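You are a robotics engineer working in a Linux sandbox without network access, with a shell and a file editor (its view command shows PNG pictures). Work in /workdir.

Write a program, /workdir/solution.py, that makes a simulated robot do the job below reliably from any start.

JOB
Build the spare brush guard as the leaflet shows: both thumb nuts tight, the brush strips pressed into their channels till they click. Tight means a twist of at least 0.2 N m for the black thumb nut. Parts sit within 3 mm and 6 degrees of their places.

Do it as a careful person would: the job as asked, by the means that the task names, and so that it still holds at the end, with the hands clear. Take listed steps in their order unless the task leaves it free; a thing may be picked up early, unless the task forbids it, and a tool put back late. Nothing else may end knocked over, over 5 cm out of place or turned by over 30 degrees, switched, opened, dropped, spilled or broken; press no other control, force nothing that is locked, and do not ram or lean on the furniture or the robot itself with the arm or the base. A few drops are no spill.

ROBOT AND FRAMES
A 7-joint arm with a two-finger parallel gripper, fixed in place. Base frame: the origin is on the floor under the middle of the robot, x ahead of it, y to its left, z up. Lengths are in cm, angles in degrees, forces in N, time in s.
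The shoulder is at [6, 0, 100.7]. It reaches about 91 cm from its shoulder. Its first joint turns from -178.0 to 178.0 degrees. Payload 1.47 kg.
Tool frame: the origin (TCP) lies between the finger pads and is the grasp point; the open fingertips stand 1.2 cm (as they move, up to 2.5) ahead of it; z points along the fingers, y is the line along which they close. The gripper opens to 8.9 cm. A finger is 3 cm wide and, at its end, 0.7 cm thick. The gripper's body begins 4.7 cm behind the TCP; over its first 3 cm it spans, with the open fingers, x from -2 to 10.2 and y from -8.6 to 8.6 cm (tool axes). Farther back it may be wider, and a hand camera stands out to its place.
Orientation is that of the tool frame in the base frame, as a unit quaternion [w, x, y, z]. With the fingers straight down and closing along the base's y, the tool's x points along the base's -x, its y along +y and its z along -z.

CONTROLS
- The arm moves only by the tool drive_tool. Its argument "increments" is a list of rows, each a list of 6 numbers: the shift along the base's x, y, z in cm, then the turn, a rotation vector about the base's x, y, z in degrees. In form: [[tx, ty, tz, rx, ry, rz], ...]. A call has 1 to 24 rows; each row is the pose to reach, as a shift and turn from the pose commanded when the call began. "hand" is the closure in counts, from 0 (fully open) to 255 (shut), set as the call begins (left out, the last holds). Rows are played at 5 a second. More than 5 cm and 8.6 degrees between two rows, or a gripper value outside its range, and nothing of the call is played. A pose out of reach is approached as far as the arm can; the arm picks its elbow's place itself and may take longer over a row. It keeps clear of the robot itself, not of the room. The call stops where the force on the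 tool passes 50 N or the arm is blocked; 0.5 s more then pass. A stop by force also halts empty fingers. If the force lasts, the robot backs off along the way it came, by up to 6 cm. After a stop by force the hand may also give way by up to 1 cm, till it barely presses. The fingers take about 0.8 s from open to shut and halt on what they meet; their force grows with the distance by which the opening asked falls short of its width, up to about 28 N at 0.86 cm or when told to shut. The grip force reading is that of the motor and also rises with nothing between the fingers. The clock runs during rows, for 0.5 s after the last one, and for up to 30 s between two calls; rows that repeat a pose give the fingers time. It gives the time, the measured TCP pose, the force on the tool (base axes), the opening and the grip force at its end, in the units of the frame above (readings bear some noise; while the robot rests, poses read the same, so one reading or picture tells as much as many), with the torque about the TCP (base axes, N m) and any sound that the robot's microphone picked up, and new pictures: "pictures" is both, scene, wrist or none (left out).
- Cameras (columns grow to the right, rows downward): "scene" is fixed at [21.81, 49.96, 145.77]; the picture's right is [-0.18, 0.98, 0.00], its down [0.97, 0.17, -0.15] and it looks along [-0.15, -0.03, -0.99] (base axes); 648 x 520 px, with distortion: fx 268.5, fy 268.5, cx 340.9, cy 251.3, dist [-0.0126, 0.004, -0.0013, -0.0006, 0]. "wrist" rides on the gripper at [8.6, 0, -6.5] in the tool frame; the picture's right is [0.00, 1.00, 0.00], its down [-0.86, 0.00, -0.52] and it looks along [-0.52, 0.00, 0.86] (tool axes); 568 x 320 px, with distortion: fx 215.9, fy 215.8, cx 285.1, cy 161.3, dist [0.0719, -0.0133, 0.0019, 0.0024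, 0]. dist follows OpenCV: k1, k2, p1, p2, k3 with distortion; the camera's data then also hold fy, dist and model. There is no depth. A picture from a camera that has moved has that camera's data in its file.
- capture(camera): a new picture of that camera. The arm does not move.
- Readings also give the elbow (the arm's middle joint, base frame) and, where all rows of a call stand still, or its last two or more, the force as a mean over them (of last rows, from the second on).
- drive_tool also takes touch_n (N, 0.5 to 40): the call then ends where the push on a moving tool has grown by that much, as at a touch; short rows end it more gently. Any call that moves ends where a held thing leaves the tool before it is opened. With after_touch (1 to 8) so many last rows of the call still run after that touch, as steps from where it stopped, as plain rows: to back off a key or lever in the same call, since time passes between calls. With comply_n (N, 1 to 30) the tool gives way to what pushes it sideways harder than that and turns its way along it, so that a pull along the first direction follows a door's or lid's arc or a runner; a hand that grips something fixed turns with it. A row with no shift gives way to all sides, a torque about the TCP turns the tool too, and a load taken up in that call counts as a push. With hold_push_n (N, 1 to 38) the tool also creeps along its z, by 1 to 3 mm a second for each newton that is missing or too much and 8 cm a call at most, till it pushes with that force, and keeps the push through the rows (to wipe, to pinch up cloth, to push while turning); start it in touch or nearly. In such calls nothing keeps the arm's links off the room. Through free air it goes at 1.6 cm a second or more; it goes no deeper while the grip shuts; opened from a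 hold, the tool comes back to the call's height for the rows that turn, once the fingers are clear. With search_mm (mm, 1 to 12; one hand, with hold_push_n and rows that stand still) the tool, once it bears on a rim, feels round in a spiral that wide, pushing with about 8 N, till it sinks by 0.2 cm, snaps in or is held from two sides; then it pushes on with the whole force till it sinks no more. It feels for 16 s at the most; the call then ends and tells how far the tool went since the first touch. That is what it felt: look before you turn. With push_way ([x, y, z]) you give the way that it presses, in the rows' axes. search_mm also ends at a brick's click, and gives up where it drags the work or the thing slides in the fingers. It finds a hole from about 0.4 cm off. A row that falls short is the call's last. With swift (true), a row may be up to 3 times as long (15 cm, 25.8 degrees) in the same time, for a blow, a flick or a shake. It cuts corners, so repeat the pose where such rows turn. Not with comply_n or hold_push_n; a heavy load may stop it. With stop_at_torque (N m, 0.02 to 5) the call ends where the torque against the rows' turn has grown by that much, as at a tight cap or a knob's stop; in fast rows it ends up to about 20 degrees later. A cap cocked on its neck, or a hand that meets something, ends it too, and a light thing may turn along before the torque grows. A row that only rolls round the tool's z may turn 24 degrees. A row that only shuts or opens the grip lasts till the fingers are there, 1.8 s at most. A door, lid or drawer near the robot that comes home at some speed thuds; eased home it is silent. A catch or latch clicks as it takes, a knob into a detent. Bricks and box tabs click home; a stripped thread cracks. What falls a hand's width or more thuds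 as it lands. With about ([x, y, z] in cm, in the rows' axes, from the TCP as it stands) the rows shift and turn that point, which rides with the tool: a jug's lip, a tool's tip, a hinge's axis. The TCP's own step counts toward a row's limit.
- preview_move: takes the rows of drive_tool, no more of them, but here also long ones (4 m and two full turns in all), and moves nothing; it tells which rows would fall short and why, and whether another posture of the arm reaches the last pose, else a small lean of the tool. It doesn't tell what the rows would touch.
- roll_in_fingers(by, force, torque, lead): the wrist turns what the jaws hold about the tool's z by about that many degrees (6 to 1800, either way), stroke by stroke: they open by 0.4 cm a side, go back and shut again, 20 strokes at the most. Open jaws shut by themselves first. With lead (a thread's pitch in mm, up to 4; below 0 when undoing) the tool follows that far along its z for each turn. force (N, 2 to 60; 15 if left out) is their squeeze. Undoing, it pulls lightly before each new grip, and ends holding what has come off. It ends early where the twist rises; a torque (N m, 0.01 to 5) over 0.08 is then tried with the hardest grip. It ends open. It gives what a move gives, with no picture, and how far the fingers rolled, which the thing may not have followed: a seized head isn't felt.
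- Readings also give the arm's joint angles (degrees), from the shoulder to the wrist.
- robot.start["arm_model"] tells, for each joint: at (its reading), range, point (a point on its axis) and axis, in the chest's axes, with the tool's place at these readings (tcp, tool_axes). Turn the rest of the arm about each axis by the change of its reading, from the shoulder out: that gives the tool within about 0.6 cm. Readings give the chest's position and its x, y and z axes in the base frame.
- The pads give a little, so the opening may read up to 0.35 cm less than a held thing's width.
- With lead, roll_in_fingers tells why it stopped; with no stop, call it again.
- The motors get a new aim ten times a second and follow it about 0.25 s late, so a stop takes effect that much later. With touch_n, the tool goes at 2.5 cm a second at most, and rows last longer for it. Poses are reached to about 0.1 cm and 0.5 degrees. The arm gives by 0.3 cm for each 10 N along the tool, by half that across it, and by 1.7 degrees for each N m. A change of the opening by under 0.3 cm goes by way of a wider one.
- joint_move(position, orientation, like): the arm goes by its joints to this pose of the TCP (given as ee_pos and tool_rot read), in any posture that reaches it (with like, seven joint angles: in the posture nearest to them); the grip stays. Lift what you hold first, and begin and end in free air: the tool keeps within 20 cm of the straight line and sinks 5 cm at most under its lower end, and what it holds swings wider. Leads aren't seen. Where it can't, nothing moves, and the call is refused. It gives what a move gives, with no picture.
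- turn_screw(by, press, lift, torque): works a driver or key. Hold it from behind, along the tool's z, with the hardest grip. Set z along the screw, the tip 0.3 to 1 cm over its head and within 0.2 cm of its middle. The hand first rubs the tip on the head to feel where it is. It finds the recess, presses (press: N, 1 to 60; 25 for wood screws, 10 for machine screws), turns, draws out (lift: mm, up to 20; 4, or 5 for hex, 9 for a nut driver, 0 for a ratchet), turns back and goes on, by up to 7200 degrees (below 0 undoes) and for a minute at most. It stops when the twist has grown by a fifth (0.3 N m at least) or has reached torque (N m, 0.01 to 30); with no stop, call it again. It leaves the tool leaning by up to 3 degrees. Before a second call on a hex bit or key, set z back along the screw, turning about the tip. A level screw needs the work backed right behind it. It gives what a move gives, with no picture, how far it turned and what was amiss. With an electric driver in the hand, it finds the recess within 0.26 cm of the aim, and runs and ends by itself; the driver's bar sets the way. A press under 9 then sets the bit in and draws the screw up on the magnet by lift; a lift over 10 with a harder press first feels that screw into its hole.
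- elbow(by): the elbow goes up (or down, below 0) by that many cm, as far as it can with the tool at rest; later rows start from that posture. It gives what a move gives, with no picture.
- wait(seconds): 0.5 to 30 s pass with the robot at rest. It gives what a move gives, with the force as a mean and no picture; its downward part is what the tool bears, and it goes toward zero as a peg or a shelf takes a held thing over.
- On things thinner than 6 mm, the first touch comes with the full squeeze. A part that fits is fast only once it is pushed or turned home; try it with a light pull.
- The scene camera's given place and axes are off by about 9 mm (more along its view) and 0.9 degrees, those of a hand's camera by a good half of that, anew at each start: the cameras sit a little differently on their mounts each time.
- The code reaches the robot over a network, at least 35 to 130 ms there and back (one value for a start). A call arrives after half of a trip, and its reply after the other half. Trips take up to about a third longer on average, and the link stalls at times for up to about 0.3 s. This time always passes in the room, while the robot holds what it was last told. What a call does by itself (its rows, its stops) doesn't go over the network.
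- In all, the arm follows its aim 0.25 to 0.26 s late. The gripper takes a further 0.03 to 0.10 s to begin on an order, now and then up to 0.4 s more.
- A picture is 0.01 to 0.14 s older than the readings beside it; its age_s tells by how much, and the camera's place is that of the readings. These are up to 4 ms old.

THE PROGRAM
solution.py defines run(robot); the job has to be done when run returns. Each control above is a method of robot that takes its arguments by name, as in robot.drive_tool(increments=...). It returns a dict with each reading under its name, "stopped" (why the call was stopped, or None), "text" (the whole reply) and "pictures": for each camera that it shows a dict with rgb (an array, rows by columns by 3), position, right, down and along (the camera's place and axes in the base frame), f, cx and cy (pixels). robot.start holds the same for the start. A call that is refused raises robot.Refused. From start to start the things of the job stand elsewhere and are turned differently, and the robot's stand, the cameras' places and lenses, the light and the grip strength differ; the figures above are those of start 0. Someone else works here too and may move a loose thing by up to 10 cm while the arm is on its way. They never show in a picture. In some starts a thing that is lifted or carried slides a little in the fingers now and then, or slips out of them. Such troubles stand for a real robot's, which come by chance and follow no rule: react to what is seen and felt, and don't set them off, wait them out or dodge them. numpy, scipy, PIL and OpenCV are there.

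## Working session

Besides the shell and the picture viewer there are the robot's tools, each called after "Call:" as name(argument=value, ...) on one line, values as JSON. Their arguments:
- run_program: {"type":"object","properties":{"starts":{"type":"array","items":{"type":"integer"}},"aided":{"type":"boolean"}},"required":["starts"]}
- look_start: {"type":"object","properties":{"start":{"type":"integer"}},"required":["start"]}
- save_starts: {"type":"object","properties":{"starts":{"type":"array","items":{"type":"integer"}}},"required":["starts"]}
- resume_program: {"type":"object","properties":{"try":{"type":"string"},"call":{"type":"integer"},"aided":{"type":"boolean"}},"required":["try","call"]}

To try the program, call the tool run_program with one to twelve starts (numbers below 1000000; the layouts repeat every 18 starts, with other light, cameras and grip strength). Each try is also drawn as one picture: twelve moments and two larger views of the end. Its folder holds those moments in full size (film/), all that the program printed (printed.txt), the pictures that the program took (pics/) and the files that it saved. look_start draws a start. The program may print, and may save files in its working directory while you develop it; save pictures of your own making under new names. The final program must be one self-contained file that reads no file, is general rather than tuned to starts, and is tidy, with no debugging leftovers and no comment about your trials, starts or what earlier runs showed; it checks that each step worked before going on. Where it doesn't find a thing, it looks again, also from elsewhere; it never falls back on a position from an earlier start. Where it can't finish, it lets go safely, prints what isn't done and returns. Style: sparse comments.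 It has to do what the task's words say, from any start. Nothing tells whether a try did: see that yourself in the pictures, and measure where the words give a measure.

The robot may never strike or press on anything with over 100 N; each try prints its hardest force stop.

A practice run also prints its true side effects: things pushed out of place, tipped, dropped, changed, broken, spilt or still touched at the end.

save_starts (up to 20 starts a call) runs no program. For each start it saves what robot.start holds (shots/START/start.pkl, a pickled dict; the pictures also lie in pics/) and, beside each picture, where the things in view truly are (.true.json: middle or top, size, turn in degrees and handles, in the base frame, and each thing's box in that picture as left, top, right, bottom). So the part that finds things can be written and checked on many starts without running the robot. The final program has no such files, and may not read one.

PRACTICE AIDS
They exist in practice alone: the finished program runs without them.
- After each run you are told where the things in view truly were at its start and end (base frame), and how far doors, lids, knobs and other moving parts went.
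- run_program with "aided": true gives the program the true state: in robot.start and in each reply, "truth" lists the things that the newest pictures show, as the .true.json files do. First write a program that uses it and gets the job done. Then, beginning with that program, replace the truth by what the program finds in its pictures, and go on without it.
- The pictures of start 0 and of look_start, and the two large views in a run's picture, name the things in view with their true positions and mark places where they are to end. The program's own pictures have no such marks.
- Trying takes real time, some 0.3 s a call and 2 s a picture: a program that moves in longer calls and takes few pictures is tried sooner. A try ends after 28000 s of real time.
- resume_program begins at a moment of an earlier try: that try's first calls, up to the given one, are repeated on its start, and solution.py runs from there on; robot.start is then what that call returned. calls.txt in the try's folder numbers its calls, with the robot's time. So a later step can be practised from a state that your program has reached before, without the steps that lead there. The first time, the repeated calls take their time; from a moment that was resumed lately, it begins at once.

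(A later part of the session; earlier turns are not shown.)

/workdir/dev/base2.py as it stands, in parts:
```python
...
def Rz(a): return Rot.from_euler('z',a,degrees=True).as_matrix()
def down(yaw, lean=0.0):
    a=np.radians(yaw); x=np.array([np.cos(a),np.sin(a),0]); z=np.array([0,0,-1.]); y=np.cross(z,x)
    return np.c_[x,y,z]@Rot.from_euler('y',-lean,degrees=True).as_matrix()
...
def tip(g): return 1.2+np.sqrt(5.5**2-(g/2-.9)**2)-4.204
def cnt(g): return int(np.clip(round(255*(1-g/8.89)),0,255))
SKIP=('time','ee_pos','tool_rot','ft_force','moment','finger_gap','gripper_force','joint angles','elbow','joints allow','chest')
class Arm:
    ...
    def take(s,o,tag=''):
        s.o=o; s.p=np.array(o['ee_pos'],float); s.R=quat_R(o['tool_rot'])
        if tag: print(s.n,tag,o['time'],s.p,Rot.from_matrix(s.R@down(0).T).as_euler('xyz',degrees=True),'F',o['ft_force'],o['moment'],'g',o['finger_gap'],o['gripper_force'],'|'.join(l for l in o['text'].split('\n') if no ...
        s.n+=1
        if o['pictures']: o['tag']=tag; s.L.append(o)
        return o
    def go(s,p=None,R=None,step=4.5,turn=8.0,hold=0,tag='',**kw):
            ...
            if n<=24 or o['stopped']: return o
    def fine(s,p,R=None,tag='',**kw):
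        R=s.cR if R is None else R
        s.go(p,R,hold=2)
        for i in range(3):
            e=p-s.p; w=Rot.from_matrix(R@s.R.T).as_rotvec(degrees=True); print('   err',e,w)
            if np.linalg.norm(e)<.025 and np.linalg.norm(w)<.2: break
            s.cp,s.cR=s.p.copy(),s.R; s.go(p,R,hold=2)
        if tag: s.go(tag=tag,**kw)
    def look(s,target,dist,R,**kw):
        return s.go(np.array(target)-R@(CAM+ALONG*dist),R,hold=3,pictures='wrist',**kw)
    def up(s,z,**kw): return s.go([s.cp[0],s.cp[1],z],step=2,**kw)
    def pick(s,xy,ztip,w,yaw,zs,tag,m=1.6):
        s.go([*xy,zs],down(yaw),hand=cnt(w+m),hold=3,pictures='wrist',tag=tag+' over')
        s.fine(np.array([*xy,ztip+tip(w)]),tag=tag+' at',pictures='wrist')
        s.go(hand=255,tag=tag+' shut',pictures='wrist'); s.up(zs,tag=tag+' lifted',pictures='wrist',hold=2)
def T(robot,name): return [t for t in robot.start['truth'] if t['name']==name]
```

Call:
run_program(starts=[1], aided=true)

```text
start 1: the program ran to its end; ended at 127 s after 133 calls; force stops 0; side effects: none; picture: runs/008_start1/film.png
truly, at the start (base frame, cm): guard foot plate middle [37.7, 35.2, 76.6], turned 28.0 degrees; catch pan middle [21.5, 46.8, 74.8], turned 66.0 degrees; spacer sleeve middle [66.8, 12.5, 75.0], turned 58.0 degrees; spacer sleeve middle [44.3, 51.1, 75.0], turned -157.0 degrees; spacer sleeve middle [64.0, 22.0, 75.6], turned -174.0 degrees; spacer sleeve middle [56.3, 9.9, 75.6], turned 86.0 degrees; brush carrier middle [31.9, 58.3, 74.7], turned -43.0 degrees; black thumb nut middle [40.9, 20.9, 75.4], turned 79.0 degrees; black thumb nut middle [53.9, 39.5, 74.8], turned -135.0 degrees; long brush strip middle [57.9, 29.2, 77.9], turned -135.0 degrees; short brush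 strip middle [53.1, 26.5, 77.9], turned -45.0 degrees; short brush strip middle [60.9, 18.8, 77.9], turned -45.0 degrees; brush board middle [55.2, 20.9, 74.6], turned -45.0 degrees; guard leaflet middle [54.3, 55.7, 88.7], turned -44.0 degrees
truly, at the end (base frame, cm): guard foot plate middle [37.7, 35.2, 76.6], turned 28.0 degrees; catch pan middle [21.5, 46.8, 74.8], turned 66.0 degrees; spacer sleeve middle [44.3, 51.1, 75.0], turned -157.0 degrees; spacer sleeve middle [56.3, 9.9, 75.6], turned 86.0 degrees; brush carrier middle [31.9, 58.3, 74.7], turned -43.0 degrees; black thumb nut middle [40.9, 20.9, 75.4], turned 79.0 degrees; black thumb nut middle [53.9, 39.5, 74.8], turned -135.0 degrees; long brush strip middle [57.9, 29.2, 77.9], turned -135.0 degrees; short brush strip middle [53.1, 26.5, 77.9], turned -45.0 degrees; short brush strip middle [60.9, 18.8, 77.9], turned -45.0 degrees; guard leaflet middle [54.3, 55.7, 88.7], turned -44.0 degrees; brush board middle [55.2, 20.9, 74.6], turned -45.0 degrees
0 start 0.0 [ 41.69  26.68 108.  ] [  0.   0. 180.] F [0.0, 0.6, -0.1] [0.01, -0.02, -0.03] g 8.85 0.1 
zero 4,20,20 4,20,20 4,20,20
x.02 3,20,12 0,20,13 0,10,-2 -1,1,0 -3,0,0 -5,0,0 -7,0,0 -9,1,0 -11,1,0 -4,0,2 -5,4,12 -8,1,1 1,2,11 -2,3,10 -4,3,10 -6,2,3 0,4,1 -2,4,1 -4,4,1 -6,4,1 -8,4,1 2,6,0 0,7,0 2,-7,1
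z.02 1,-6,3 -1,7,4 0,6,6 6,-6,10 3,-4,-2 3,-4,1 3,-4,3 3,-4,5 2,-6,-3 2,-5,-1 2,7,1 3,-5,3 2,-4,-5 2,-4,-2 2,-4,0 2,-4,2 12,-2,6 11,-1,8 2,-3,-2 3,-4,2 1,9,3 2,7,5 -9,5,-5 -7,5,-2
z.001 -7,5,-3 -7,5,-2 -7,5,-2 -7,5,-2 -7,5,-2 -7,5,-1 -7,5,-1 -7,5,-1 -7,5,-1 -7,5,-1 -7,5,-1 -7,5,-1 -7,5,-1 -7,5,-1 -7,5,-1 -7,5,0
zero -7,5,0 -7,5,0 -7,5,0
z.3 -8,7,4 4,10,3 -2,-3,5 -3,2,-3 -1,6,-4 -10,5,3 -10,4,5 -8,-5,4 -5,-2,1 -3,0,2
comply0 -2,0,3 -3,0,3 -3,0,3 -3,0,3 -3,0,3
comply x.02 -5,0,3 -7,0,3 -8,0,3 -11,0,3 1,2,5 -3,3,4 -5,3,4 -7,3,4 -9,3,4 -2,2,3 -6,3,2 -8,3,2
comply z.3 -8,3,4 -7,5,5 -5,2,3 -9,2,4 -1,0,6 -2,1,5 1,4,5 -3,0,5 -1,1,6 -1,1,3
comply z2 -4,4,4 -4,4,5 -8,0,4 -4,4,8 -6,1,4 -4,2,5 -3,2,7 -1,4,4
comply x2 -1,1,2 -4,3,2 -9,-2,1 -8,4,9 -5,2,8 -10,1,4
comply touch -7,1,4 -5,4,2 -3,6,7 -5,7,5 -10,3,7 -9,2,8
zero -8,2,9 -8,2,9 -8,2,9
hand -8,2,9 -8,2,9
```

```bash
cd /workdir; python3 - <<'E'
s=open('dev/base2.py').read()
i=s.index('    def fine'); j=s.index('    def look')
s=s[:i]+'''    def fine(s,p,R=None,tag='',**kw):
        R=s.cR if R is None else R
        s.go(p+[0,0,.3],R,step=2); s.go(p,R,step=.1); E=[]
        for i in range(12):
            e=p-s.p; E.append(int(100*np.linalg.norm(e[:2])))
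            if np.linalg.norm(e[:2])<.025+.002*i: break
            s.go(s.cp+e*[.6,.6,0])
        print('   fine',E)
        if tag: s.go(tag=tag,**kw)
    def travel(s,p,yaw,**kw):
        h=np.degrees(np.arctan2(s.cR[1,0],s.cR[0,0])); rad=np.degrees(np.arctan2(s.cp[1],s.cp[0]-6)); h=rad+(h-rad+180)%360-180
        if abs(h-yaw)>150: s.go((s.cp+p)/2,down((h+yaw)/2))
        s.go(p,down(yaw),hold=1,**kw)
        j=s.o['joint angles']
        if abs(j[2])>15:
            rad=np.degrees(np.arctan2(p[1],p[0]-6))
            s.take(s.r.joint_move(position=[float(v) for v in p],orientation=Rot.from_matrix(down(yaw)).as_quat()[[3,0,1,2]].tolist(),like=[rad,j[1],0,j[3],0,j[5],rad-yaw])); print('   jm',j,s.o['joint angles'])
'''+s[j:]
s=s.replace("s.go([*xy,zs],down(yaw),hand=cnt(w+m),hold=3,pictures='wrist',tag=tag+' over')","s.travel([*xy,zs],yaw,hand=cnt(w+m))")
s=s.replace("'chest')","'chest','stops so far')").replace("'|'.join(l for","'|'.join(l.replace('the force on the tool changed by as much as was asked','TOUCH').split('; the commanded')[0] for")
open('dev/base2.py','w').write(s)
E
cat dev/base2.py > solution.py; cat >> solution.py <<'E'
def run(robot):
    a=Arm(robot)
    try: job(a,robot)
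    finally: pickle.dump(a.L,open('obs.pkl','wb'))
def job(a,robot):
    PY=28.06
    def P(x,y): return (Rz(PY)@[x,y,0]+[37.695,35.15,74])[:2]
    a.pick([21.5,46.8],74.55,5.6,156,86,'pan')
    a.travel([*P(0,0),86],PY+90); a.fine(np.r_[P(0,0),75.55+tip(5.6)+.8],tag='pan above',pictures='wrist')
    a.go(a.cp-[0,0,1.2],step=.15,touch_n=3,tag='pan down')
    a.go(hand=cnt(6.8)); a.up(87,pictures='wrist',tag='pan done',hold=2)
    for xy,z,yaw,(px,py) in (([66.8,12.5],74,-45,(6.8,4)),([56.3,9.9],74.6,-100,(-6.8,4)),([64,22],74.6,-45,(6.8,-4)),([44.3,51.1],74,-80,(-6.8,-4))):
        a.pick(xy,z+.6,1.8,yaw,87,'sleeve')
        top=79.2 if py>0 else 76.4
        a.travel([*P(px,py),87],PY); a.fine(np.r_[P(px,py),top+.6+tip(1.8)+.3],tag='sl above',pictures='wrist')
        o=a.go(np.r_[a.cp[:2],75.6+tip(1.8)-.3],step=.25,touch_n=3,tag='sl down')
        if a.p[2]>75.9+tip(1.8):
            a.go(hold=2,hold_push_n=8,search_mm=4,tag='search'); a.go(np.r_[a.cp[:2],75.6+tip(1.8)-.3],step=.25,touch_n=3,tag='sl down')
        a.go(hand=cnt(3)); a.up(87,pictures='wrist',tag='sl done',hold=2)
    CY=-42.55
    g=(Rz(CY)@[0,-4,0]+[31.93,58.26,74])[:2]
    a.pick(g,74.6,1.6,CY+180,86,'carrier',m=1.2)
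    a.travel([*P(0,-4),86],PY-180); a.fine(np.r_[P(0,-4),79.2+.6+tip(1.6)+.5],tag='car above',pictures='both')
    o=a.go(np.r_[a.cp[:2],77.6+tip(1.6)-.3],step=.15,touch_n=3,tag='car down',pictures='both')
    if a.p[2]>77.9+tip(1.6):
        a.go(hold=2,hold_push_n=8,search_mm=4,tag='search',pictures='both'); a.go(np.r_[a.cp[:2],77.6+tip(1.8)-.3],step=.25,touch_n=3,tag='car down')
    a.go(hand=cnt(3)); a.up(87,pictures='both',tag='car done',hold=2)
E
```

```text
(no output)
```

Call:
run_program(starts=[1], aided=true)

```text
start 1: the program ran to its end; ended at 270 s after 183 calls; force stops 0; side effects: none; picture: runs/009_start1/film.png
truly, at the start (base frame, cm): guard foot plate middle [37.7, 35.2, 76.6], turned 28.0 degrees; catch pan middle [21.5, 46.8, 74.8], turned 66.0 degrees; spacer sleeve middle [66.8, 12.5, 75.0], turned 58.0 degrees; spacer sleeve middle [44.3, 51.1, 75.0], turned -157.0 degrees; spacer sleeve middle [64.0, 22.0, 75.6], turned -174.0 degrees; spacer sleeve middle [56.3, 9.9, 75.6], turned 86.0 degrees; brush carrier middle [31.9, 58.3, 74.7], turned -43.0 degrees; black thumb nut middle [40.9, 20.9, 75.4], turned 79.0 degrees; black thumb nut middle [53.9, 39.5, 74.8], turned -135.0 degrees; long brush strip middle [57.9, 29.2, 77.9], turned -135.0 degrees; short brush strip middle [53.1, 26.5, 77.9], turned -45.0 degrees; short brush strip middle [60.9, 18.8, 77.9], turned -45.0 degrees; brush board middle [55.2, 20.9, 74.6], turned -45.0 degrees; guard leaflet middle [54.3, 55.7, 88.7], turned -44.0 degrees
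truly, at the end (base frame, cm): guard foot plate middle [37.7, 35.1, 76.6], turned 28.0 degrees; catch pan middle [37.7, 35.1, 76.0], turned 28.0 degrees; brush carrier middle [37.7, 35.0, 77.9], turned 28.0 degrees; black thumb nut middle [40.9, 20.9, 75.4], turned 79.0 degrees; black thumb nut middle [53.9, 39.5, 74.8], turned -135.0 degrees; long brush strip middle [57.9, 29.2, 77.9], turned -135.0 degrees; short brush strip middle [53.1, 26.5, 77.9], turned -45.0 degrees; short brush strip middle [58.7, 16.6, 75.5], turned -45.0 degrees; brush board middle [55.2, 20.9, 74.6], turned -45.0 degrees; guard leaflet middle [54.3, 55.7, 88.7], turned -44.0 degrees
truly, parts that move: sample box left side turns from 90 (shut) to 0 (open) degrees: 0 at the start, 0 to 0 on the way, 0 at the end; sample box left front ear turns from 90 (shut) to 0 (open) degrees: -0 at the start, -0 to -0 on the way, -0 at the end
.18] F [-0.1, 0.7, -0.7] [0.01, 0.02, 0.0] g 1.75 27.5 mean force: [0.13, -0.18, -0.02]
140 sleeve lifted 179.2 [44.2  51.   87.12] [ -0.15   0.18 -80.18] F [0.4, 0.5, -0.5] [0.05, 0.05, -0.01] g 1.75 27.7 mean force: [0.05, -0.04, 0.04]
STOP stopped in row 1: the held thing left the tool; the commanded pose is now the measured one
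   fine [2]
144 sl above 185.9 [33.59 28.41 79.99] [-0.36 -0.03 27.77] F [-0.7, 0.0, 0.3] [0.01, 0.0, 0.04] g 0.0 22.8 mean force: [0.15, 0.03, 0.2]
145 sl down 187.1 [33.61 28.41 79.64] [-0.36 -0.03 27.77] F [0.3, 0.3, 0.3] [-0.01, 0.01, -0.02] g 0.0 22.7 stopped in row 3: TOUCH
146 search 204.3 [34.42 28.01 79.62] [-0.03 -0.11 27.77] F [-2.6, 3.1, 9.0] [0.05, 0.13, -0.04] g 0.0 22.8 mean force: [-1.23, 0.74, 7.91]|the tool went since the first touch: [0.81, -0.43, 0.0]
147 sl down 205.4 [34.42 27.83 79.63] [-0.19  0.17 27.77] F [-1.2, -0.5, 3.8] [-0.01, 0.01, -0.02] g 0.0 22.6 stopped in row 2: TOUCH
149 sl done 208.4 [34.42 27.8  86.95] [-0.33  0.08 27.77] F [-0.3, -0.5, 0.4] [-0.02, -0.01, 0.0] g 2.97 0.1 mean force: [0.13, 0.02, 0.39]
   fine [14, 8, 7, 7, 5, 6, 7, 6, 4, 2]
162 carrier at 223.1 [29.2  55.3  77.08] [ -0.4    0.09 137.29] F [0.1, 1.1, 0.5] [-0.01, 0.01, -0.03] g 2.79 0.1 mean force: [-0.12, 0.24, -0.39]
163 carrier shut 224.3 [29.19 55.31 77.14] [ -0.36  -0.02 137.29] F [-0.6, 0.7, 1.2] [0.05, -0.21, 0.11] g 1.69 28.4 mean force: [-0.37, 0.03, 0.71]
164 carrier lifted 226.3 [29.28 55.27 85.89] [ -0.3    0.13 137.29] F [-0.5, -0.3, -2.3] [-0.09, 0.04, -0.01] g 1.69 28.0 mean force: [-0.34, -0.23, -2.36]
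   jm [113.0, 21.6, -72.7, 126.6, 27.6, 50.2, 174.9] [114.6, 24.0, -74.9, 126.2, 30.4, 51.4, 172.9]
   fine [10, 8, 6, 5, 5, 5, 5, 9, 3]
178 car above 245.7 [39.53 31.62 82.8 ] [  -0.14   -0.08 -151.98] F [-0.3, 0.0, -3.0] [-0.1, -0.06, 0.01] g 1.69 27.8 mean force: [-0.43, 0.23, -2.3]
179 car down 248.0 [39.66 31.67 81.76] [  -0.06   -0.22 -151.87] F [-0.8, -1.0, -2.9] [-0.09, -0.01, 0.07] g 1.69 27.7 stopped in row 8: TOUCH
180 search 266.1 [39.61 31.36 80.53] [  -0.5     0.36 -152.1 ] F [3.6, 6.8, 3.8] [-0.04, 0.14, -0.15] g 1.69 27.5 mean force: [-0.31, -1.32, 4.68]|the tool went since the first touch: [-0.07, -0.24, -0.15]
181 car down 267.2 [39.59 31.37 80.54] [  -0.36    0.44 -152.23] F [1.0, 1.0, -2.1] [-0.03, -0.09, -0.06] g 1.69 27.5 stopped in row 3: TOUCH
183 car done 270.0 [39.57 31.46 86.94] [  -0.36    0.44 -152.23] F [-0.7, 0.6, 0.4] [-0.01, 0.0, -0.01] g 3.05 0.0 mean force: [-0.03, 0.32, 0.2]
```

```bash
cd /workdir; head -42 runs/009_start1/printed.txt | grep -v -e lifted -e done -e ' at '| cut -c1-300
```

```text
0 start 0.0 [ 41.69  26.68 108.  ] [  0.   0. 180.] F [0.0, 0.6, -0.1] [0.01, -0.02, -0.03] g 8.85 0.1 
   jm [54.1, 13.0, 18.5, 120.1, -5.5, 47.6, -80.3] [72.9, 12.0, -1.4, 120.7, 0.6, 47.1, -84.9]
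   fine [5, 4, 10, 9, 8, 6, 4, 7, 7, 6, 6, 5]
18 pan shut 18.9 [21.53 46.85 76.85] [  0.02  -0.11 156.1 ] F [0.4, 0.7, 0.3] [-0.03, 0.07, 0.0] g 5.62 28.3 mean force: [-0.13, 0.09, 0.01]
   fine [6, 4, 3, 3, 6, 4, 3]
29 pan above 31.0 [37.66 35.16 78.57] [  0.06  -0.1  118.25] F [0.2, 0.8, -1.2] [-0.01, 0.0, 0.01] g 5.62 27.8 mean force: [-0.15, -0.2, -0.33]
30 pan down 32.8 [37.72 35.11 78.05] [  0.06  -0.1  118.25] F [1.1, 0.4, 0.7] [-0.03, 0.02, 0.03] g 5.62 27.7 stopped in row 6: TOUCH
   jm [40.2, 40.9, -39.1, 84.4, 27.3, 64.7, 41.1] [15.1, 34.5, -4.6, 85.3, 3.1, 60.2, 54.9]
   fine [6, 7, 11, 3, 3]
43 sleeve shut 51.4 [66.77 12.5  77.09] [  0.21   0.09 -45.18] F [0.3, -0.5, -0.1] [-0.03, -0.02, 0.0] g 1.75 27.8 mean force: [-0.21, 0.02, 0.11]
   jm [35.1, 22.2, 16.1, 105.4, -7.6, 53.3, 26.4] [49.1, 21.2, 0.4, 105.9, -0.4, 52.8, 21.8]
   fine [9, 7, 6, 5, 6, 6, 9, 5, 5, 8, 6, 6]
61 sl above 70.5 [41.87 41.85 82.53] [-0.14 -0.08 28.13] F [0.7, 0.5, -0.1] [0.02, 0.01, 0.01] g 1.75 27.9 mean force: [-0.31, -0.03, -0.11]
62 sl down 71.9 [41.88 41.83 82.16] [-0.14 -0.08 28.13] F [-0.1, -0.6, -0.2] [-0.01, -0.01, -0.03] g 1.75 27.7 stopped in row 4: TOUCH
63 search 81.5 [41.8  41.77 78.27] [ 0.58 -0.97 28.01] F [-0.2, 0.1, 1.8] [-0.02, -0.01, -0.01] g 1.75 27.8 mean force: [-1.05, -0.94, 5.37]|the tool went since the first touch: [-0.06, -0.11, -0.02]|stopped in row 3: it sank and bears again, or is held from two sides
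64 sl down 82.7 [41.8  41.77 78.27] [ 0.58 -0.97 28.01] F [-1.3, 0.6, 0.6] [0.0, 0.02, 0.04] g 1.75 27.7 stopped in row 2: TOUCH
   jm [34.3, 15.4, -24.2, 115.6, 7.0, 50.3, 106.4] [12.1, 14.6, -1.0, 115.3, 0.2, 50.2, 111.1]
   fine [2, 4, 6, 5, 9, 7, 4, 5, 3]
80 sleeve shut 102.6 [56.33  9.89 77.68] [ -0.07  -0.09 -99.98] F [-0.7, 0.1, -0.5] [0.01, 0.02, -0.03] g 1.8 27.6 mean force: [0.03, -0.25, -0.12]
   jm [32.9, 0.1, 23.2, 134.3, 0.0, 45.6, 28.1] [32.9, -0.1, 23.3, 134.4, 0.1, 45.8, 28.1]
   fine [5, 3, 2]
88 sl above 115.0 [29.83 35.47 82.6 ] [ 0.    0.   28.02] F [-0.3, -0.2, 0.1] [0.03, 0.01, -0.01] g 1.8 28.1 mean force: [0.32, -0.09, -0.21]
89 sl down 119.5 [29.79 35.46 78.28] [ 0.    0.   28.02] F [0.1, 0.4, 0.8] [0.05, -0.04, 0.04] g 1.8 28.1 stopped in row 20: TOUCH
   fine [4, 3, 3, 10, 5, 7, 6, 6, 4, 3]
105 sleeve shut 137.5 [64.03 21.99 77.72] [  0.     0.   -45.18] F [-0.2, 0.2, 0.3] [0.0, -0.01, -0.03] g 1.76 28.2 mean force: [0.17, 0.02, -0.35]
   jm [23.8, 18.5, 18.9, 111.1, -7.3, 51.8, 18.6] [42.3, 16.9, -1.1, 112.1, 0.4, 50.8, 12.7]
   fine [10, 9, 8, 6, 7, 8, 10, 9, 7, 5, 3]
121 sl above 155.2 [45.6  34.79 79.85] [ 0.11 -0.03 28.02] F [0.3, 1.0, -0.1] [-0.01, 0.03, -0.01] g 1.76 28.1 mean force: [0.17, 0.0, -0.28]
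122 sl down 157.5 [45.59 34.82 78.32] [ 0.    0.   28.02] F [-0.1, -1.9, 0.9] [-0.02, -0.02, 0.02] g 1.76 27.8 stopped in row 8: TOUCH
   fine [8, 14, 5, 7, 5, 10, 5, 5, 5, 10, 3]
```

View /workdir/runs/009_start1/film.png

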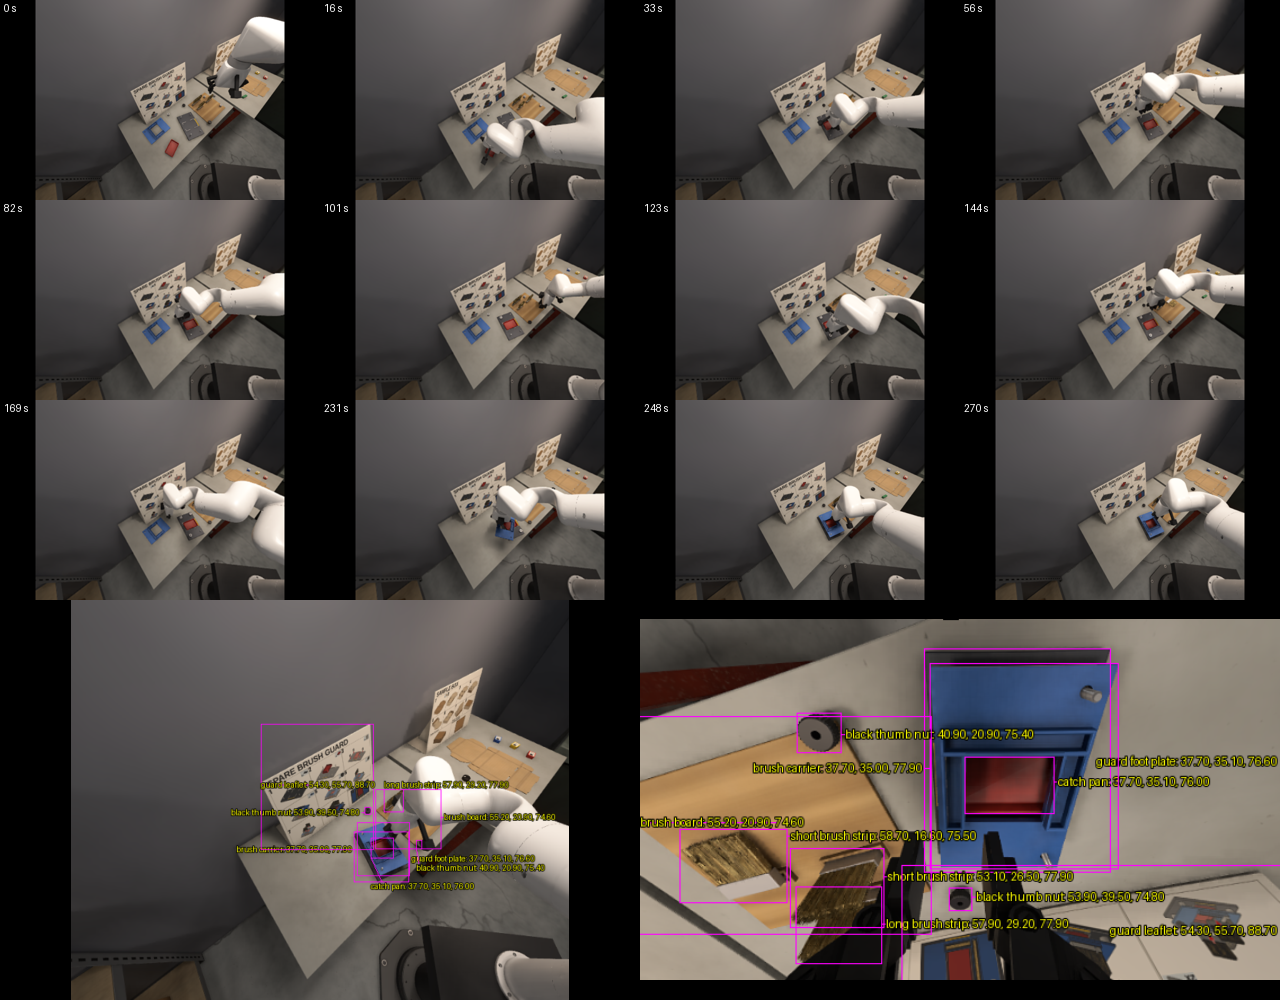

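```bash
cd /workdir; cat > dev/sheet.py <<'E'
import cv2,pickle,numpy as np,sys
def sheet(ims,labels,cols,out='pics/a.png',s=1.0,crop=None,g=0.7):
    T=[]
    for x,l in zip(ims,labels):
        if crop: x=x[crop[1]:crop[3],crop[0]:crop[2]]
        x=(255*(x[...,::-1]/255)**g).astype('uint8'); x=cv2.resize(x,None,fx=s,fy=s,interpolation=cv2.INTER_CUBIC)
        cv2.putText(x,str(l),(3,14),0,.45,(0,255,255)); T.append(x)
    while len(T)%cols: T.append(T[0]*0)
    cv2.imwrite('/workdir/'+out,np.vstack([np.hstack(T[i:i+cols]) for i in range(0,len(T),cols)]))
E
cd dev; python3 -c "
from sheet import *
L=pickle.load(open('../runs/009_start1/obs.pkl','rb'))
for i,o in enumerate(L): print(i,o['tag'],[(t['name'][:3],t['centre'],t['tilt']) for t in o['truth'] if t['name'][:3] in ('sho','cat') and (t['tilt'] ) or t['name'][:3]=='spa' and i>=24 and t['centre'][1]>42])
I=[5,6,8,9,16,18,25,26,29]
sheet([L[i]['pictures']['wrist']['rgb'] for i in I],[(i,L[i]['tag']) for i in I],3)
"
```

```text
0 start []
1 pan at []
2 pan shut []
3 pan lifted []
4 pan above []
5 pan done []
6 sleeve at []
7 sleeve shut []
8 sleeve lifted []
9 sl above []
10 sl done []
11 sleeve at []
12 sleeve shut []
13 sleeve lifted []
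14 sl above []
15 sl done []
16 sleeve at [('sho', [58.7, 16.6, 75.5], 96)]
17 sleeve shut [('sho', [58.7, 16.6, 75.5], 96)]
18 sleeve lifted [('sho', [58.7, 16.6, 75.5], 96)]
19 sl above [('sho', [58.7, 16.6, 75.5], 96)]
20 sl done [('sho', [58.7, 16.6, 75.5], 96)]
21 sleeve at [('sho', [58.7, 16.6, 75.5], 96)]
22 sleeve shut [('sho', [58.7, 16.6, 75.5], 96)]
23 sleeve lifted [('sho', [58.7, 16.6, 75.5], 96)]
24 sl above [('sho', [58.7, 16.6, 75.5], 96)]
25 sl done [('sho', [58.7, 16.6, 75.5], 96)]
26 carrier at [('sho', [58.7, 16.6, 75.5], 96)]
27 carrier shut [('sho', [58.7, 16.6, 75.5], 96)]
28 carrier lifted [('sho', [58.7, 16.6, 75.5], 96)]
29 car above [('sho', [58.7, 16.6, 75.5], 96)]
30 car down [('sho', [58.7, 16.6, 75.5], 96)]
31 search [('sho', [58.7, 16.6, 75.5], 96)]
32 car done [('sho', [58.7, 16.6, 75.5], 96)]
```

View /workdir/pics/a.png

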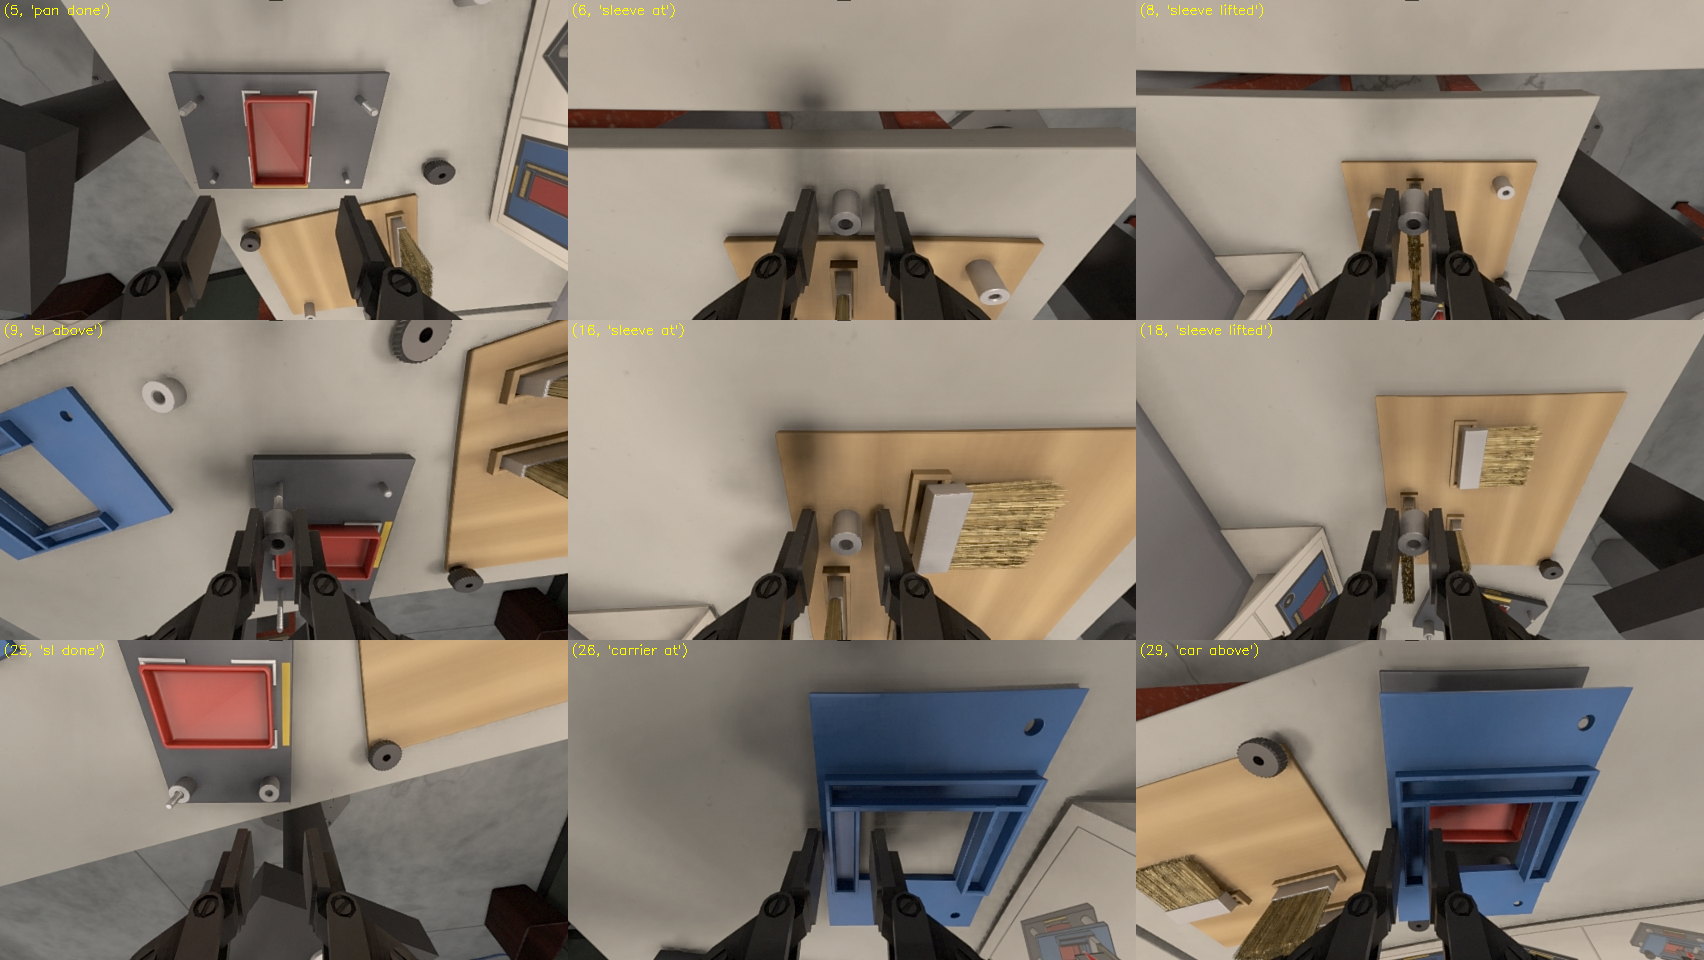

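```bash
cd /workdir; cat dev/base2.py > solution.py; cat >> solution.py <<'E'
def run(robot):
    a=Arm(robot)
    try: job(a,robot)
    finally: pickle.dump(a.L,open('obs.pkl','wb'))
def job(a,robot):
    PY=28.06
    def P(x,y): return (Rz(PY)@[x,y,0]+[37.69,35.12,74])[:2]
    a.go([38,30,88],down(170)); a.travel(np.array([38,30,88.]),45)
    for xy,z,yaw,(px,py) in (([40.9,20.9],74.6,90,(6.8,4)),([53.9,39.5],74,135,(-6.8,4))):
        a.pick(xy,z+1.0,2.5,yaw,87,'nut')
        a.travel([*P(px,py),87],PY); a.fine(np.r_[P(px,py),79.2+1+tip(2.5)+.3],tag='nut above',pictures='wrist')
        o=a.go(a.cp-[0,0,1.5],step=.1,touch_n=3,tag='nut down')
        a.go(hold=2,hold_push_n=6,search_mm=3,tag='search',pictures='wrist')
        for i in range(5):
            o=a.take(robot.roll_in_fingers(by=1800,lead=1.0,torque=0.3),'roll'); a.cp,a.cR=a.p,a.R
            if o['stopped'] or 'tight' in o['text'] or 'twist' in o['text']: break
        print(o['text'])
        a.go(pictures='wrist',tag='rolled'); a.up(87,pictures='wrist',tag='nut done',hold=2)
        print([(t['name'],t['centre'],t['yaw'],t['tilt']) for t in a.o['truth'] if 'nut' in t['name'] or 'plate' in t['name']])
    for xy,(px,py),yaw in (([57.88,29.22],(-3.8,0),PY+90),([53.1,26.5],(0,4),PY)):
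        a.pick(xy,74.6+1.1,1.0,135 if px else -45,88,'strip',m=1.2)
        a.travel([*P(px,py),88],yaw); a.fine(np.r_[P(px,py-.05),78.6+1.1+tip(1)+.3],tag='strip above',pictures='wrist')
        o=a.go(a.cp-[0,0,1.5],step=.1,touch_n=3,tag='strip down')
        a.go(hold=2,hold_push_n=25,search_mm=3,tag='search',pictures='wrist')
        a.go(hand=cnt(2.2),tag='open'); a.up(88,pictures='wrist',tag='strip done',hold=2)
E
```

```text
(no output)
```

Call:
resume_program(try="009_start1", call=183, aided=true)

```text
start 1: the program ran to its end; ended at 753 s after 123 calls; force stops 0; side effects: none; picture: runs/010_start1/film.png
truly, at the start (base frame, cm): guard foot plate middle [37.7, 35.2, 76.6], turned 28.0 degrees; catch pan middle [21.5, 46.8, 74.8], turned 66.0 degrees; spacer sleeve middle [66.8, 12.5, 75.0], turned 58.0 degrees; spacer sleeve middle [44.3, 51.1, 75.0], turned -157.0 degrees; spacer sleeve middle [64.0, 22.0, 75.6], turned -174.0 degrees; spacer sleeve middle [56.3, 9.9, 75.6], turned 86.0 degrees; brush carrier middle [31.9, 58.3, 74.7], turned -43.0 degrees; black thumb nut middle [40.9, 20.9, 75.4], turned 79.0 degrees; black thumb nut middle [53.9, 39.5, 74.8], turned -135.0 degrees; long brush strip middle [57.9, 29.2, 77.9], turned -135.0 degrees; short brush strip middle [53.1, 26.5, 77.9], turned -45.0 degrees; short brush strip middle [60.9, 18.8, 77.9], turned -45.0 degrees; brush board middle [55.2, 20.9, 74.6], turned -45.0 degrees; guard leaflet middle [54.3, 55.7, 88.7], turned -44.0 degrees
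truly, at the end (base frame, cm): guard foot plate middle [37.7, 35.1, 76.6], turned 28.0 degrees; catch pan middle [37.7, 35.1, 76.0], turned 28.0 degrees; brush carrier middle [37.6, 35.0, 77.9], turned 28.0 degrees; black thumb nut middle [41.8, 41.8, 78.6], turned -15.0 degrees; black thumb nut middle [29.8, 35.5, 78.6], turned 104.0 degrees; long brush strip middle [34.2, 33.2, 81.2], turned -152.0 degrees; short brush strip middle [35.7, 38.6, 81.2], turned 28.0 degrees; guard leaflet middle [54.3, 55.7, 88.7], turned -44.0 degrees; brush board middle [55.2, 20.9, 74.6], turned -45.0 degrees
truly, parts that move: sample box left back ear turns from 90 (shut) to 0 (open) degrees: 0 at the start, 0 to 0 on the way, 0 at the end; sample box left side turns from 90 (shut) to 0 (open) degrees: 0 at the start, 0 to 0 on the way, 0 at the end
shut 693.0 [57.88 29.28 78.12] [ -0.02  -0.26 135.08] F [1.2, 0.6, 0.9] [0.04, 0.04, -0.04] g 1.04 27.6 mean force: [-0.18, 0.19, 0.0]
85 strip lifted 695.0 [57.74 29.15 87.94] [  0.04  -0.11 135.08] F [0.4, 0.0, -0.8] [0.01, 0.0, 0.05] g 1.04 27.8 mean force: [0.09, -0.05, -0.1]
   fine [10, 11, 10, 7, 6, 2]
94 strip above 705.2 [34.53 33.34 82.55] [ -0.12   0.2  118.25] F [0.5, 0.3, 2.2] [-0.12, -0.09, 0.05] g 1.04 28.0 mean force: [-1.36, -0.34, 1.84]
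95 strip down 706.3 [34.51 33.33 82.56] [ -0.06   0.1  118.25] F [-0.3, -0.7, 2.1] [-0.07, -0.05, 0.01] g 1.04 27.8 stopped in row 3: TOUCH
96 search 714.4 [34.14 33.25 81.74] [  0.08   0.31 117.9 ] F [0.6, -1.0, 0.9] [0.03, 0.01, -0.02] g 1.04 27.7 mean force: [-0.46, -0.45, 7.97]|the tool went since the first touch: [-0.5, -0.13, -0.81]|heard: snap|stopped in row 3: it sank and bears again, or is held from two sides
97 open 715.5 [34.14 33.25 81.74] [  0.08   0.31 117.9 ] F [-0.2, -0.9, -0.4] [0.01, 0.03, -0.02] g 2.2 0.1 mean force: [0.06, -0.07, 0.11]
98 strip done 717.3 [34.1  33.24 87.93] [  0.08   0.31 117.9 ] F [0.2, 0.8, 0.6] [0.0, 0.01, -0.01] g 2.2 0.0 mean force: [0.08, -0.14, -0.01]
   fine [11, 6, 4, 11, 6, 3, 3]
109 strip at 732.6 [53.11 26.53 78.15] [  0.17   0.19 -45.03] F [-0.4, -0.9, -1.4] [-0.02, -0.02, -0.03] g 2.2 0.1 mean force: [0.24, 0.09, 0.22]
110 strip shut 733.8 [53.11 26.53 78.15] [  0.17   0.19 -45.03] F [0.4, 0.7, 0.4] [-0.01, 0.04, 0.03] g 0.99 28.0 mean force: [0.18, -0.01, -0.1]
111 strip lifted 735.8 [53.27 26.53 87.87] [  0.17   0.19 -45.03] F [-0.8, -0.1, -0.7] [0.04, 0.0, 0.02] g 0.99 27.9 mean force: [0.02, -0.27, 0.06]
   fine [8, 3, 11, 4, 1]
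119 strip above 745.1 [35.82 38.63 82.57] [ 0.08  0.33 27.54] F [0.3, 0.5, -0.5] [0.0, -0.01, 0.02] g 0.99 27.9 mean force: [0.1, 0.2, -0.43]
120 strip down 747.2 [35.87 38.64 82.08] [ 0.08  0.33 27.54] F [-0.5, 0.9, -0.4] [0.02, 0.01, 0.01] g 0.99 27.6 stopped in row 7: TOUCH
121 search 750.1 [35.69 38.65 81.35] [ 0.08  0.33 27.66] F [0.3, 1.0, -0.3] [-0.05, 0.01, -0.02] g 0.99 28.0 mean force: [-2.87, -2.15, 10.02]|the tool went since the first touch: [-0.16, -0.02, -0.69]|heard: snap|stopped in row 3: it sank and bears again, or is held from two sides
122 open 751.1 [35.69 38.64 81.34] [ 0.08  0.33 27.66] F [-0.5, -0.3, -0.2] [0.0, 0.02, -0.02] g 2.21 0.1 mean force: [-0.04, 0.05, 0.0]
123 strip done 753.0 [35.87 38.76 87.93] [ 0.08  0.33 27.66] F [0.6, 0.3, 0.0] [0.0, 0.03, 0.01] g 2.21 0.1 mean force: [0.06, 0.18, -0.04]
```

```bash
cd /workdir; ls runs; cat runs/010*/printed.txt | grep -v -e done -e ' at ' -e '^chest' -e '^elbow'| cut -c1-400 | head -60
```

```text
002_start1
003_start1
004_start1
005_start1
006_start1
007_start1
008_start1
009_start1
010_start1
0 start 270.0 [39.56 31.45 86.93] [  -0.36    0.44 -152.23] F [-0.9, -0.2, 0.1] [0.0, 0.0, 0.01] g 3.05 0.0 mean force: [-0.17, 0.12, -0.03]
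   jm [113.3, 99.0, -112.6, 123.4, 85.3, 113.9, 175.3] [-42.2, 14.3, 87.2, 130.8, -18.4, 49.9, 12.1]
   jm [-63.7, 30.6, 97.8, 136.3, -38.1, 55.0, -30.4] [28.7, -3.9, 2.2, 138.5, 0.1, 45.4, -59.3]
   fine [5, 6, 10, 3, 2]
13 nut shut 291.0 [40.91 20.99 78.04] [ 0.    0.16 90.16] F [0.0, 0.0, 0.3] [0.0, 0.0, -0.01] g 2.47 27.8 mean force: [0.29, -0.06, 0.04]
14 nut lifted 293.0 [40.86 20.83 87.02] [ 0.    0.16 90.16] F [0.7, 0.7, -0.3] [-0.02, 0.01, 0.03] g 2.47 28.1 mean force: [-0.46, -0.23, 0.03]
   fine [5, 12, 5, 4, 4, 7, 6, 6, 6, 6, 12, 5]
30 nut above 308.2 [41.85 41.87 82.97] [ 0.11 -0.03 28.24] F [-0.2, -0.4, -0.1] [0.0, 0.0, -0.01] g 2.47 27.8 mean force: [-0.46, 0.03, 0.01]
31 nut down 311.3 [41.89 41.87 81.84] [ 0.28 -0.31 28.24] F [4.1, 3.8, -1.5] [0.02, -0.08, -0.01] g 2.47 28.0 stopped in row 12: TOUCH
32 search 324.0 [41.9  41.92 81.81] [ 0.06  1.17 28.02] F [-0.4, -0.1, 0.4] [-0.03, 0.02, 0.03] g 2.47 27.9 mean force: [-0.1, 0.42, 5.45]|the tool went since the first touch: [0.01, 0.06, -0.03]|stopped in row 3: it sank and bears again, or is held from two sides
33 roll 385.8 [41.9  41.83 81.5 ] [  -1.38   -0.86 -142.43] F [-0.6, 0.1, 0.0] [0.02, -0.01, 0.02] g 3.75 0.0 mean force: [0.14, 0.01, 0.16]|fingers rolled: 1070.0|strokes: 7
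34 roll 445.6 [41.87 41.78 81.28] [  -1.59   -0.8  -143.26] F [-0.5, 0.2, 0.3] [0.01, 0.02, -0.01] g 3.75 0.1 mean force: [-0.02, 0.01, -0.01]|fingers rolled: 900.0|strokes: 6
time: 478.7
ee_pos: [41.87, 41.77, 81.25]
tool_rot: [-0.011, 0.877, 0.48, -0.002]
ft_force: [0.0, 0.3, 0.0]
mean force: [0.14, -0.09, 0.08]
moment: [-0.01, -0.02, 0.02]
finger_gap: 3.75
gripper_force: 0.1
joint angles: [42.4, 26.5, 7.1, 108.7, -2.8, 44.8, -6.5]
fingers rolled: 208.0
strokes: 4
36 rolled 479.5 [41.87 41.77 81.25] [ 1.22 -0.4  57.23] F [0.4, 0.0, 0.7] [-0.01, 0.01, 0.0] g 3.75 0.0 mean force: [-0.08, -0.44, 0.49]
[('guard foot plate', [37.7, 35.1, 76.6], 28.0, 0), ('black thumb nut', [41.9, 41.8, 78.6], -16.0, 0), ('black thumb nut', [53.9, 39.5, 74.8], -135.0, 0)]
   jm [26.3, 36.4, 17.7, 83.8, -12.0, 62.1, -88.7] [37.7, 34.6, 2.4, 84.8, -1.6, 60.8, -94.6]
   fine [19, 7, 15, 7, 7, 7, 5, 3, 4, 3]
52 nut shut 497.2 [53.93 39.5  77.51] [  0.11   0.04 135.08] F [0.4, -0.3, -0.3] [0.01, -0.04, 0.0] g 2.47 28.1 mean force: [-0.18, -0.02, 0.05]
53 nut lifted 499.3 [53.97 39.36 87.03] [  0.11   0.04 135.08] F [0.0, 0.2, -0.4] [0.02, 0.01, 0.01] g 2.47 28.1 mean force: [-0.08, -0.2, 0.46]
   fine [6, 2, 7, 4, 4, 2]
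62 nut above 510.0 [29.83 35.45 82.92] [ 0.11 -0.03 28.24] F [0.5, 0.3, -0.3] [0.01, 0.02, -0.02] g 2.47 28.1 mean force: [0.12, 0.25, -0.16]
63 nut down 513.0 [29.8  35.46 81.89] [ 0.    0.   28.24] F [1.5, -0.3, -0.4] [-0.03, 0.02, 0.02] g 2.47 28.4 stopped in row 12: TOUCH
64 search 520.4 [29.81 35.45 81.88] [ 0.44 -0.11 28.6 ] F [0.2, -0.2, 0.0] [-0.01, -0.03, 0.02] g 2.47 27.9 mean force: [0.13, -0.72, 6.05]|the tool went since the first touch: [0.01, -0.01, -0.01]|stopped in row 3: it sank and bears again, or is held from two sides
65 roll 581.7 [29.75 35.37 81.67] [   0.75   -0.17 -101.61] F [0.0, 0.9, 0.4] [0.03, 0.0, -0.01] g 3.81 0.0 mean force: [-0.3, 0.19, -0.05]|fingers rolled: 1030.0|strokes: 7
66 roll 640.9 [29.79 35.49 81.38] [ -0.07  -0.73 -91.78] F [-0.4, 0.5, -0.8] [0.0, 0.03, 0.05] g 3.81 0.0 mean force: [-0.01, -0.07, 0.05]|fingers rolled: 890.0|strokes: 6
time: 674.4
ee_pos: [29.78, 35.53, 81.4]
tool_rot: [0.005, 0.88, 0.474, 0.004]
ft_force: [-0.4, 0.1, 0.2]
mean force: [-0.24, 0.23, -0.14]
moment: [-0.02, -0.03, -0.01]
finger_gap: 3.75
gripper_force: 0.0
joint angles: [29.3, 7.6, 26.9, 137.0, -7.0, 36.3, 5.1]
fingers rolled: 259.0
strokes: 4
68 rolled 675.2 [29.78 35.53 81.4 ] [-0.72 -0.13 56.62] F [0.0, -0.1, -0.3] [0.01, -0.01, 0.0] g 3.75 0.1 mean force: [-0.28, 0.08, 0.12]
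[('guard foot plate', [37.7, 35.1, 76.6], 28.0, 0), ('black thumb nut', [41.8, 41.8, 78.6], -15.0, 0), ('black thumb nut', [29.8, 35.5, 78.6], 104.0, 0)]
   jm [11.1, 30.4, 22.7, 92.8, -13.2, 59.2, -97.3] [27.8, 28.8, 1.9, 92.4, -1.2, 59.0, -104.9]
   fine [9, 5, 11, 4, 3, 13, 4, 6, 8, 3]
84 strip shut 693.0 [57.88 29.28 78.12] [ -0.02  -0.26 135.08] F [1.2, 0.6, 0.9] [0.04, 0.04, -0.04] g 1.04 27.6 mean force: [-0.18, 0.19, 0.0]
85 strip lifted 695.0 [57.74 29.15 87.94] [  0.04  -0.11 135.08] F [0.4, 0.0, -0.8] [0.01, 0.0, 0.05] g 1.04 27.8 mean force: [0.09, -0.05, -0.1]
   fine [10, 11, 10, 7, 6, 2]
94 strip above 705.2 [34.53 33.34 82.55] [ -0.12   0.2  118.25] F [0.5, 0.3, 2.2] [-0.12, -0.09, 0.05] g 1.04 28.0 mean force: [-1.36, -0.34, 1.84]
95 strip down 706.3 [34.51 33.33 82.56] [ -0.06   0.1  118.25] F [-0.3, -0.7, 2.1] [-0.07, -0.05, 0.01] g 1.04 27.8 stopped in row 3: TOUCH
96 search 714.4 [34.14 33.25 81.74] [  0.08   0.31 117.9 ] F [0.6, -1.0, 0.9] [0.03, 0.01, -0.02] g 1.04 27.7 mean force: [-0.46, -0.45, 7.97]|the tool went since the first touch: [-0.5, -0.13, -0.81]|heard: snap|stopped in row 3: it sank and bears again, or is held from two sides
97 open 715.5 [34.14 33.25 81.74] [  0.08   0.31 117.9 ] F [-0.2, -0.9, -0.4] [0.01, 0.03, -0.02] g 2.2 0.1 mean force: [0.06, -0.07, 0.11]
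   fine [11, 6, 4, 11, 6, 3, 3]
110 strip shut 733.8 [53.11 26.53 78.15] [  0.17   0.19 -45.03] F [0.4, 0.7, 0.4] [-0.01, 0.04, 0.03] g 0.99 28.0 mean force: [0.18, -0.01, -0.1]
111 strip lifted 735.8 [53.27 26.53 87.87] [  0.17   0.19 -45.03] F [-0.8, -0.1, -0.7] [0.04, 0.0, 0.02] g 0.99 27.9 mean force: [0.02, -0.27, 0.06]
```

```bash
cd /workdir; grep -A3 'strokes: 4' runs/010*/printed.txt | grep -v '^[a-z_]*: [\[0-9]' | cut -c1-400 | head; cd dev; python3 -c "
from sheet import *
L=pickle.load(open('../runs/010_start1/obs.pkl','rb'))
for i,o in enumerate(L): print(i,o['tag'],o['ee_pos'],[(t['name'][:3],t['centre'],t['tilt'],t['yaw']) for t in o['truth'] if t['name'][:3] in ('sho','lon','bla') and np.linalg.norm(np.array(t['centre'][:2])-o['ee_pos'][:2])<2]) if o['tag'] in('nut above','search','rolled','strip above','strip shut','strip lifted') else 0
I=[4,5,6,18,19,23,24,25,26]
sheet([L[i]['pictures']['wrist']['rgb'] for i in I],[(i,L[i]['tag']) for i in I],3,s=1.3,crop=(100,20,468,320))
"
```

```text
35 roll 478.7 [41.87 41.77 81.25] [ 1.22 -0.4  57.38] F [0.0, 0.3, 0.0] [-0.01, -0.02, 0.02] g 3.75 0.1 mean force: [0.14, -0.09, 0.08]|fingers rolled: 208.0|strokes: 4|stopped: the twist at the wrist rose to the torque asked for
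--
stopped: the twist at the wrist rose to the torque asked for
36 rolled 479.5 [41.87 41.77 81.25] [ 1.22 -0.4  57.23] F [0.4, 0.0, 0.7] [-0.01, 0.01, 0.0] g 3.75 0.0 mean force: [-0.08, -0.44, 0.49]
37 nut done 481.1 [41.8  41.72 87.19] [ 1.22 -0.4  57.23] F [-1.0, -0.1, 0.1] [0.01, 0.03, 0.02] g 3.75 0.1 mean force: [0.05, 0.02, 0.45]
--
67 roll 674.4 [29.78 35.53 81.4 ] [-0.72 -0.13 56.62] F [-0.4, 0.1, 0.2] [-0.02, -0.03, -0.01] g 3.75 0.0 mean force: [-0.24, 0.23, -0.14]|fingers rolled: 259.0|strokes: 4|stopped: the twist at the wrist rose to the torque asked for
--
stopped: the twist at the wrist rose to the torque asked for
68 rolled 675.2 [29.78 35.53 81.4 ] [-0.72 -0.13 56.62] F [0.0, -0.1, -0.3] [0.01, -0.01, 0.0] g 3.75 0.1 mean force: [-0.28, 0.08, 0.12]
4 nut above [41.85, 41.87, 82.97] [('bla', [41.8, 41.8, 80.4], 0, 17.0)]
5 search [41.9, 41.92, 81.81] [('bla', [41.8, 41.9, 79.2], 0, 15.0)]
6 rolled [41.87, 41.77, 81.25] [('bla', [41.9, 41.8, 78.6], 0, -16.0)]
11 nut above [29.83, 35.45, 82.92] [('bla', [29.8, 35.5, 80.3], 0, 119.0)]
12 search [29.81, 35.45, 81.88] [('bla', [29.8, 35.5, 79.2], 0, 119.0)]
13 rolled [29.78, 35.53, 81.4] [('bla', [29.8, 35.5, 78.6], 0, 104.0)]
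16 strip shut [57.88, 29.28, 78.12] [('lon', [57.9, 29.3, 78.0], 0, -135.0)]
17 strip lifted [57.74, 29.15, 87.94] [('lon', [57.7, 29.2, 87.8], 0, -135.0)]
18 strip above [34.53, 33.34, 82.55] [('lon', [34.6, 33.3, 82.0], 0, -152.0)]
19 search [34.14, 33.25, 81.74] [('lon', [34.2, 33.2, 81.2], 0, -152.0)]
22 strip shut [53.11, 26.53, 78.15] [('sho', [53.1, 26.5, 77.9], 0, -45.0)]
23 strip lifted [53.27, 26.53, 87.87] [('sho', [53.3, 26.5, 87.7], 0, -45.0)]
24 strip above [35.82, 38.63, 82.57] [('sho', [35.8, 38.6, 82.4], 0, 28.0)]
25 search [35.69, 38.65, 81.35] [('sho', [35.7, 38.6, 81.2], 0, 28.0)]
```

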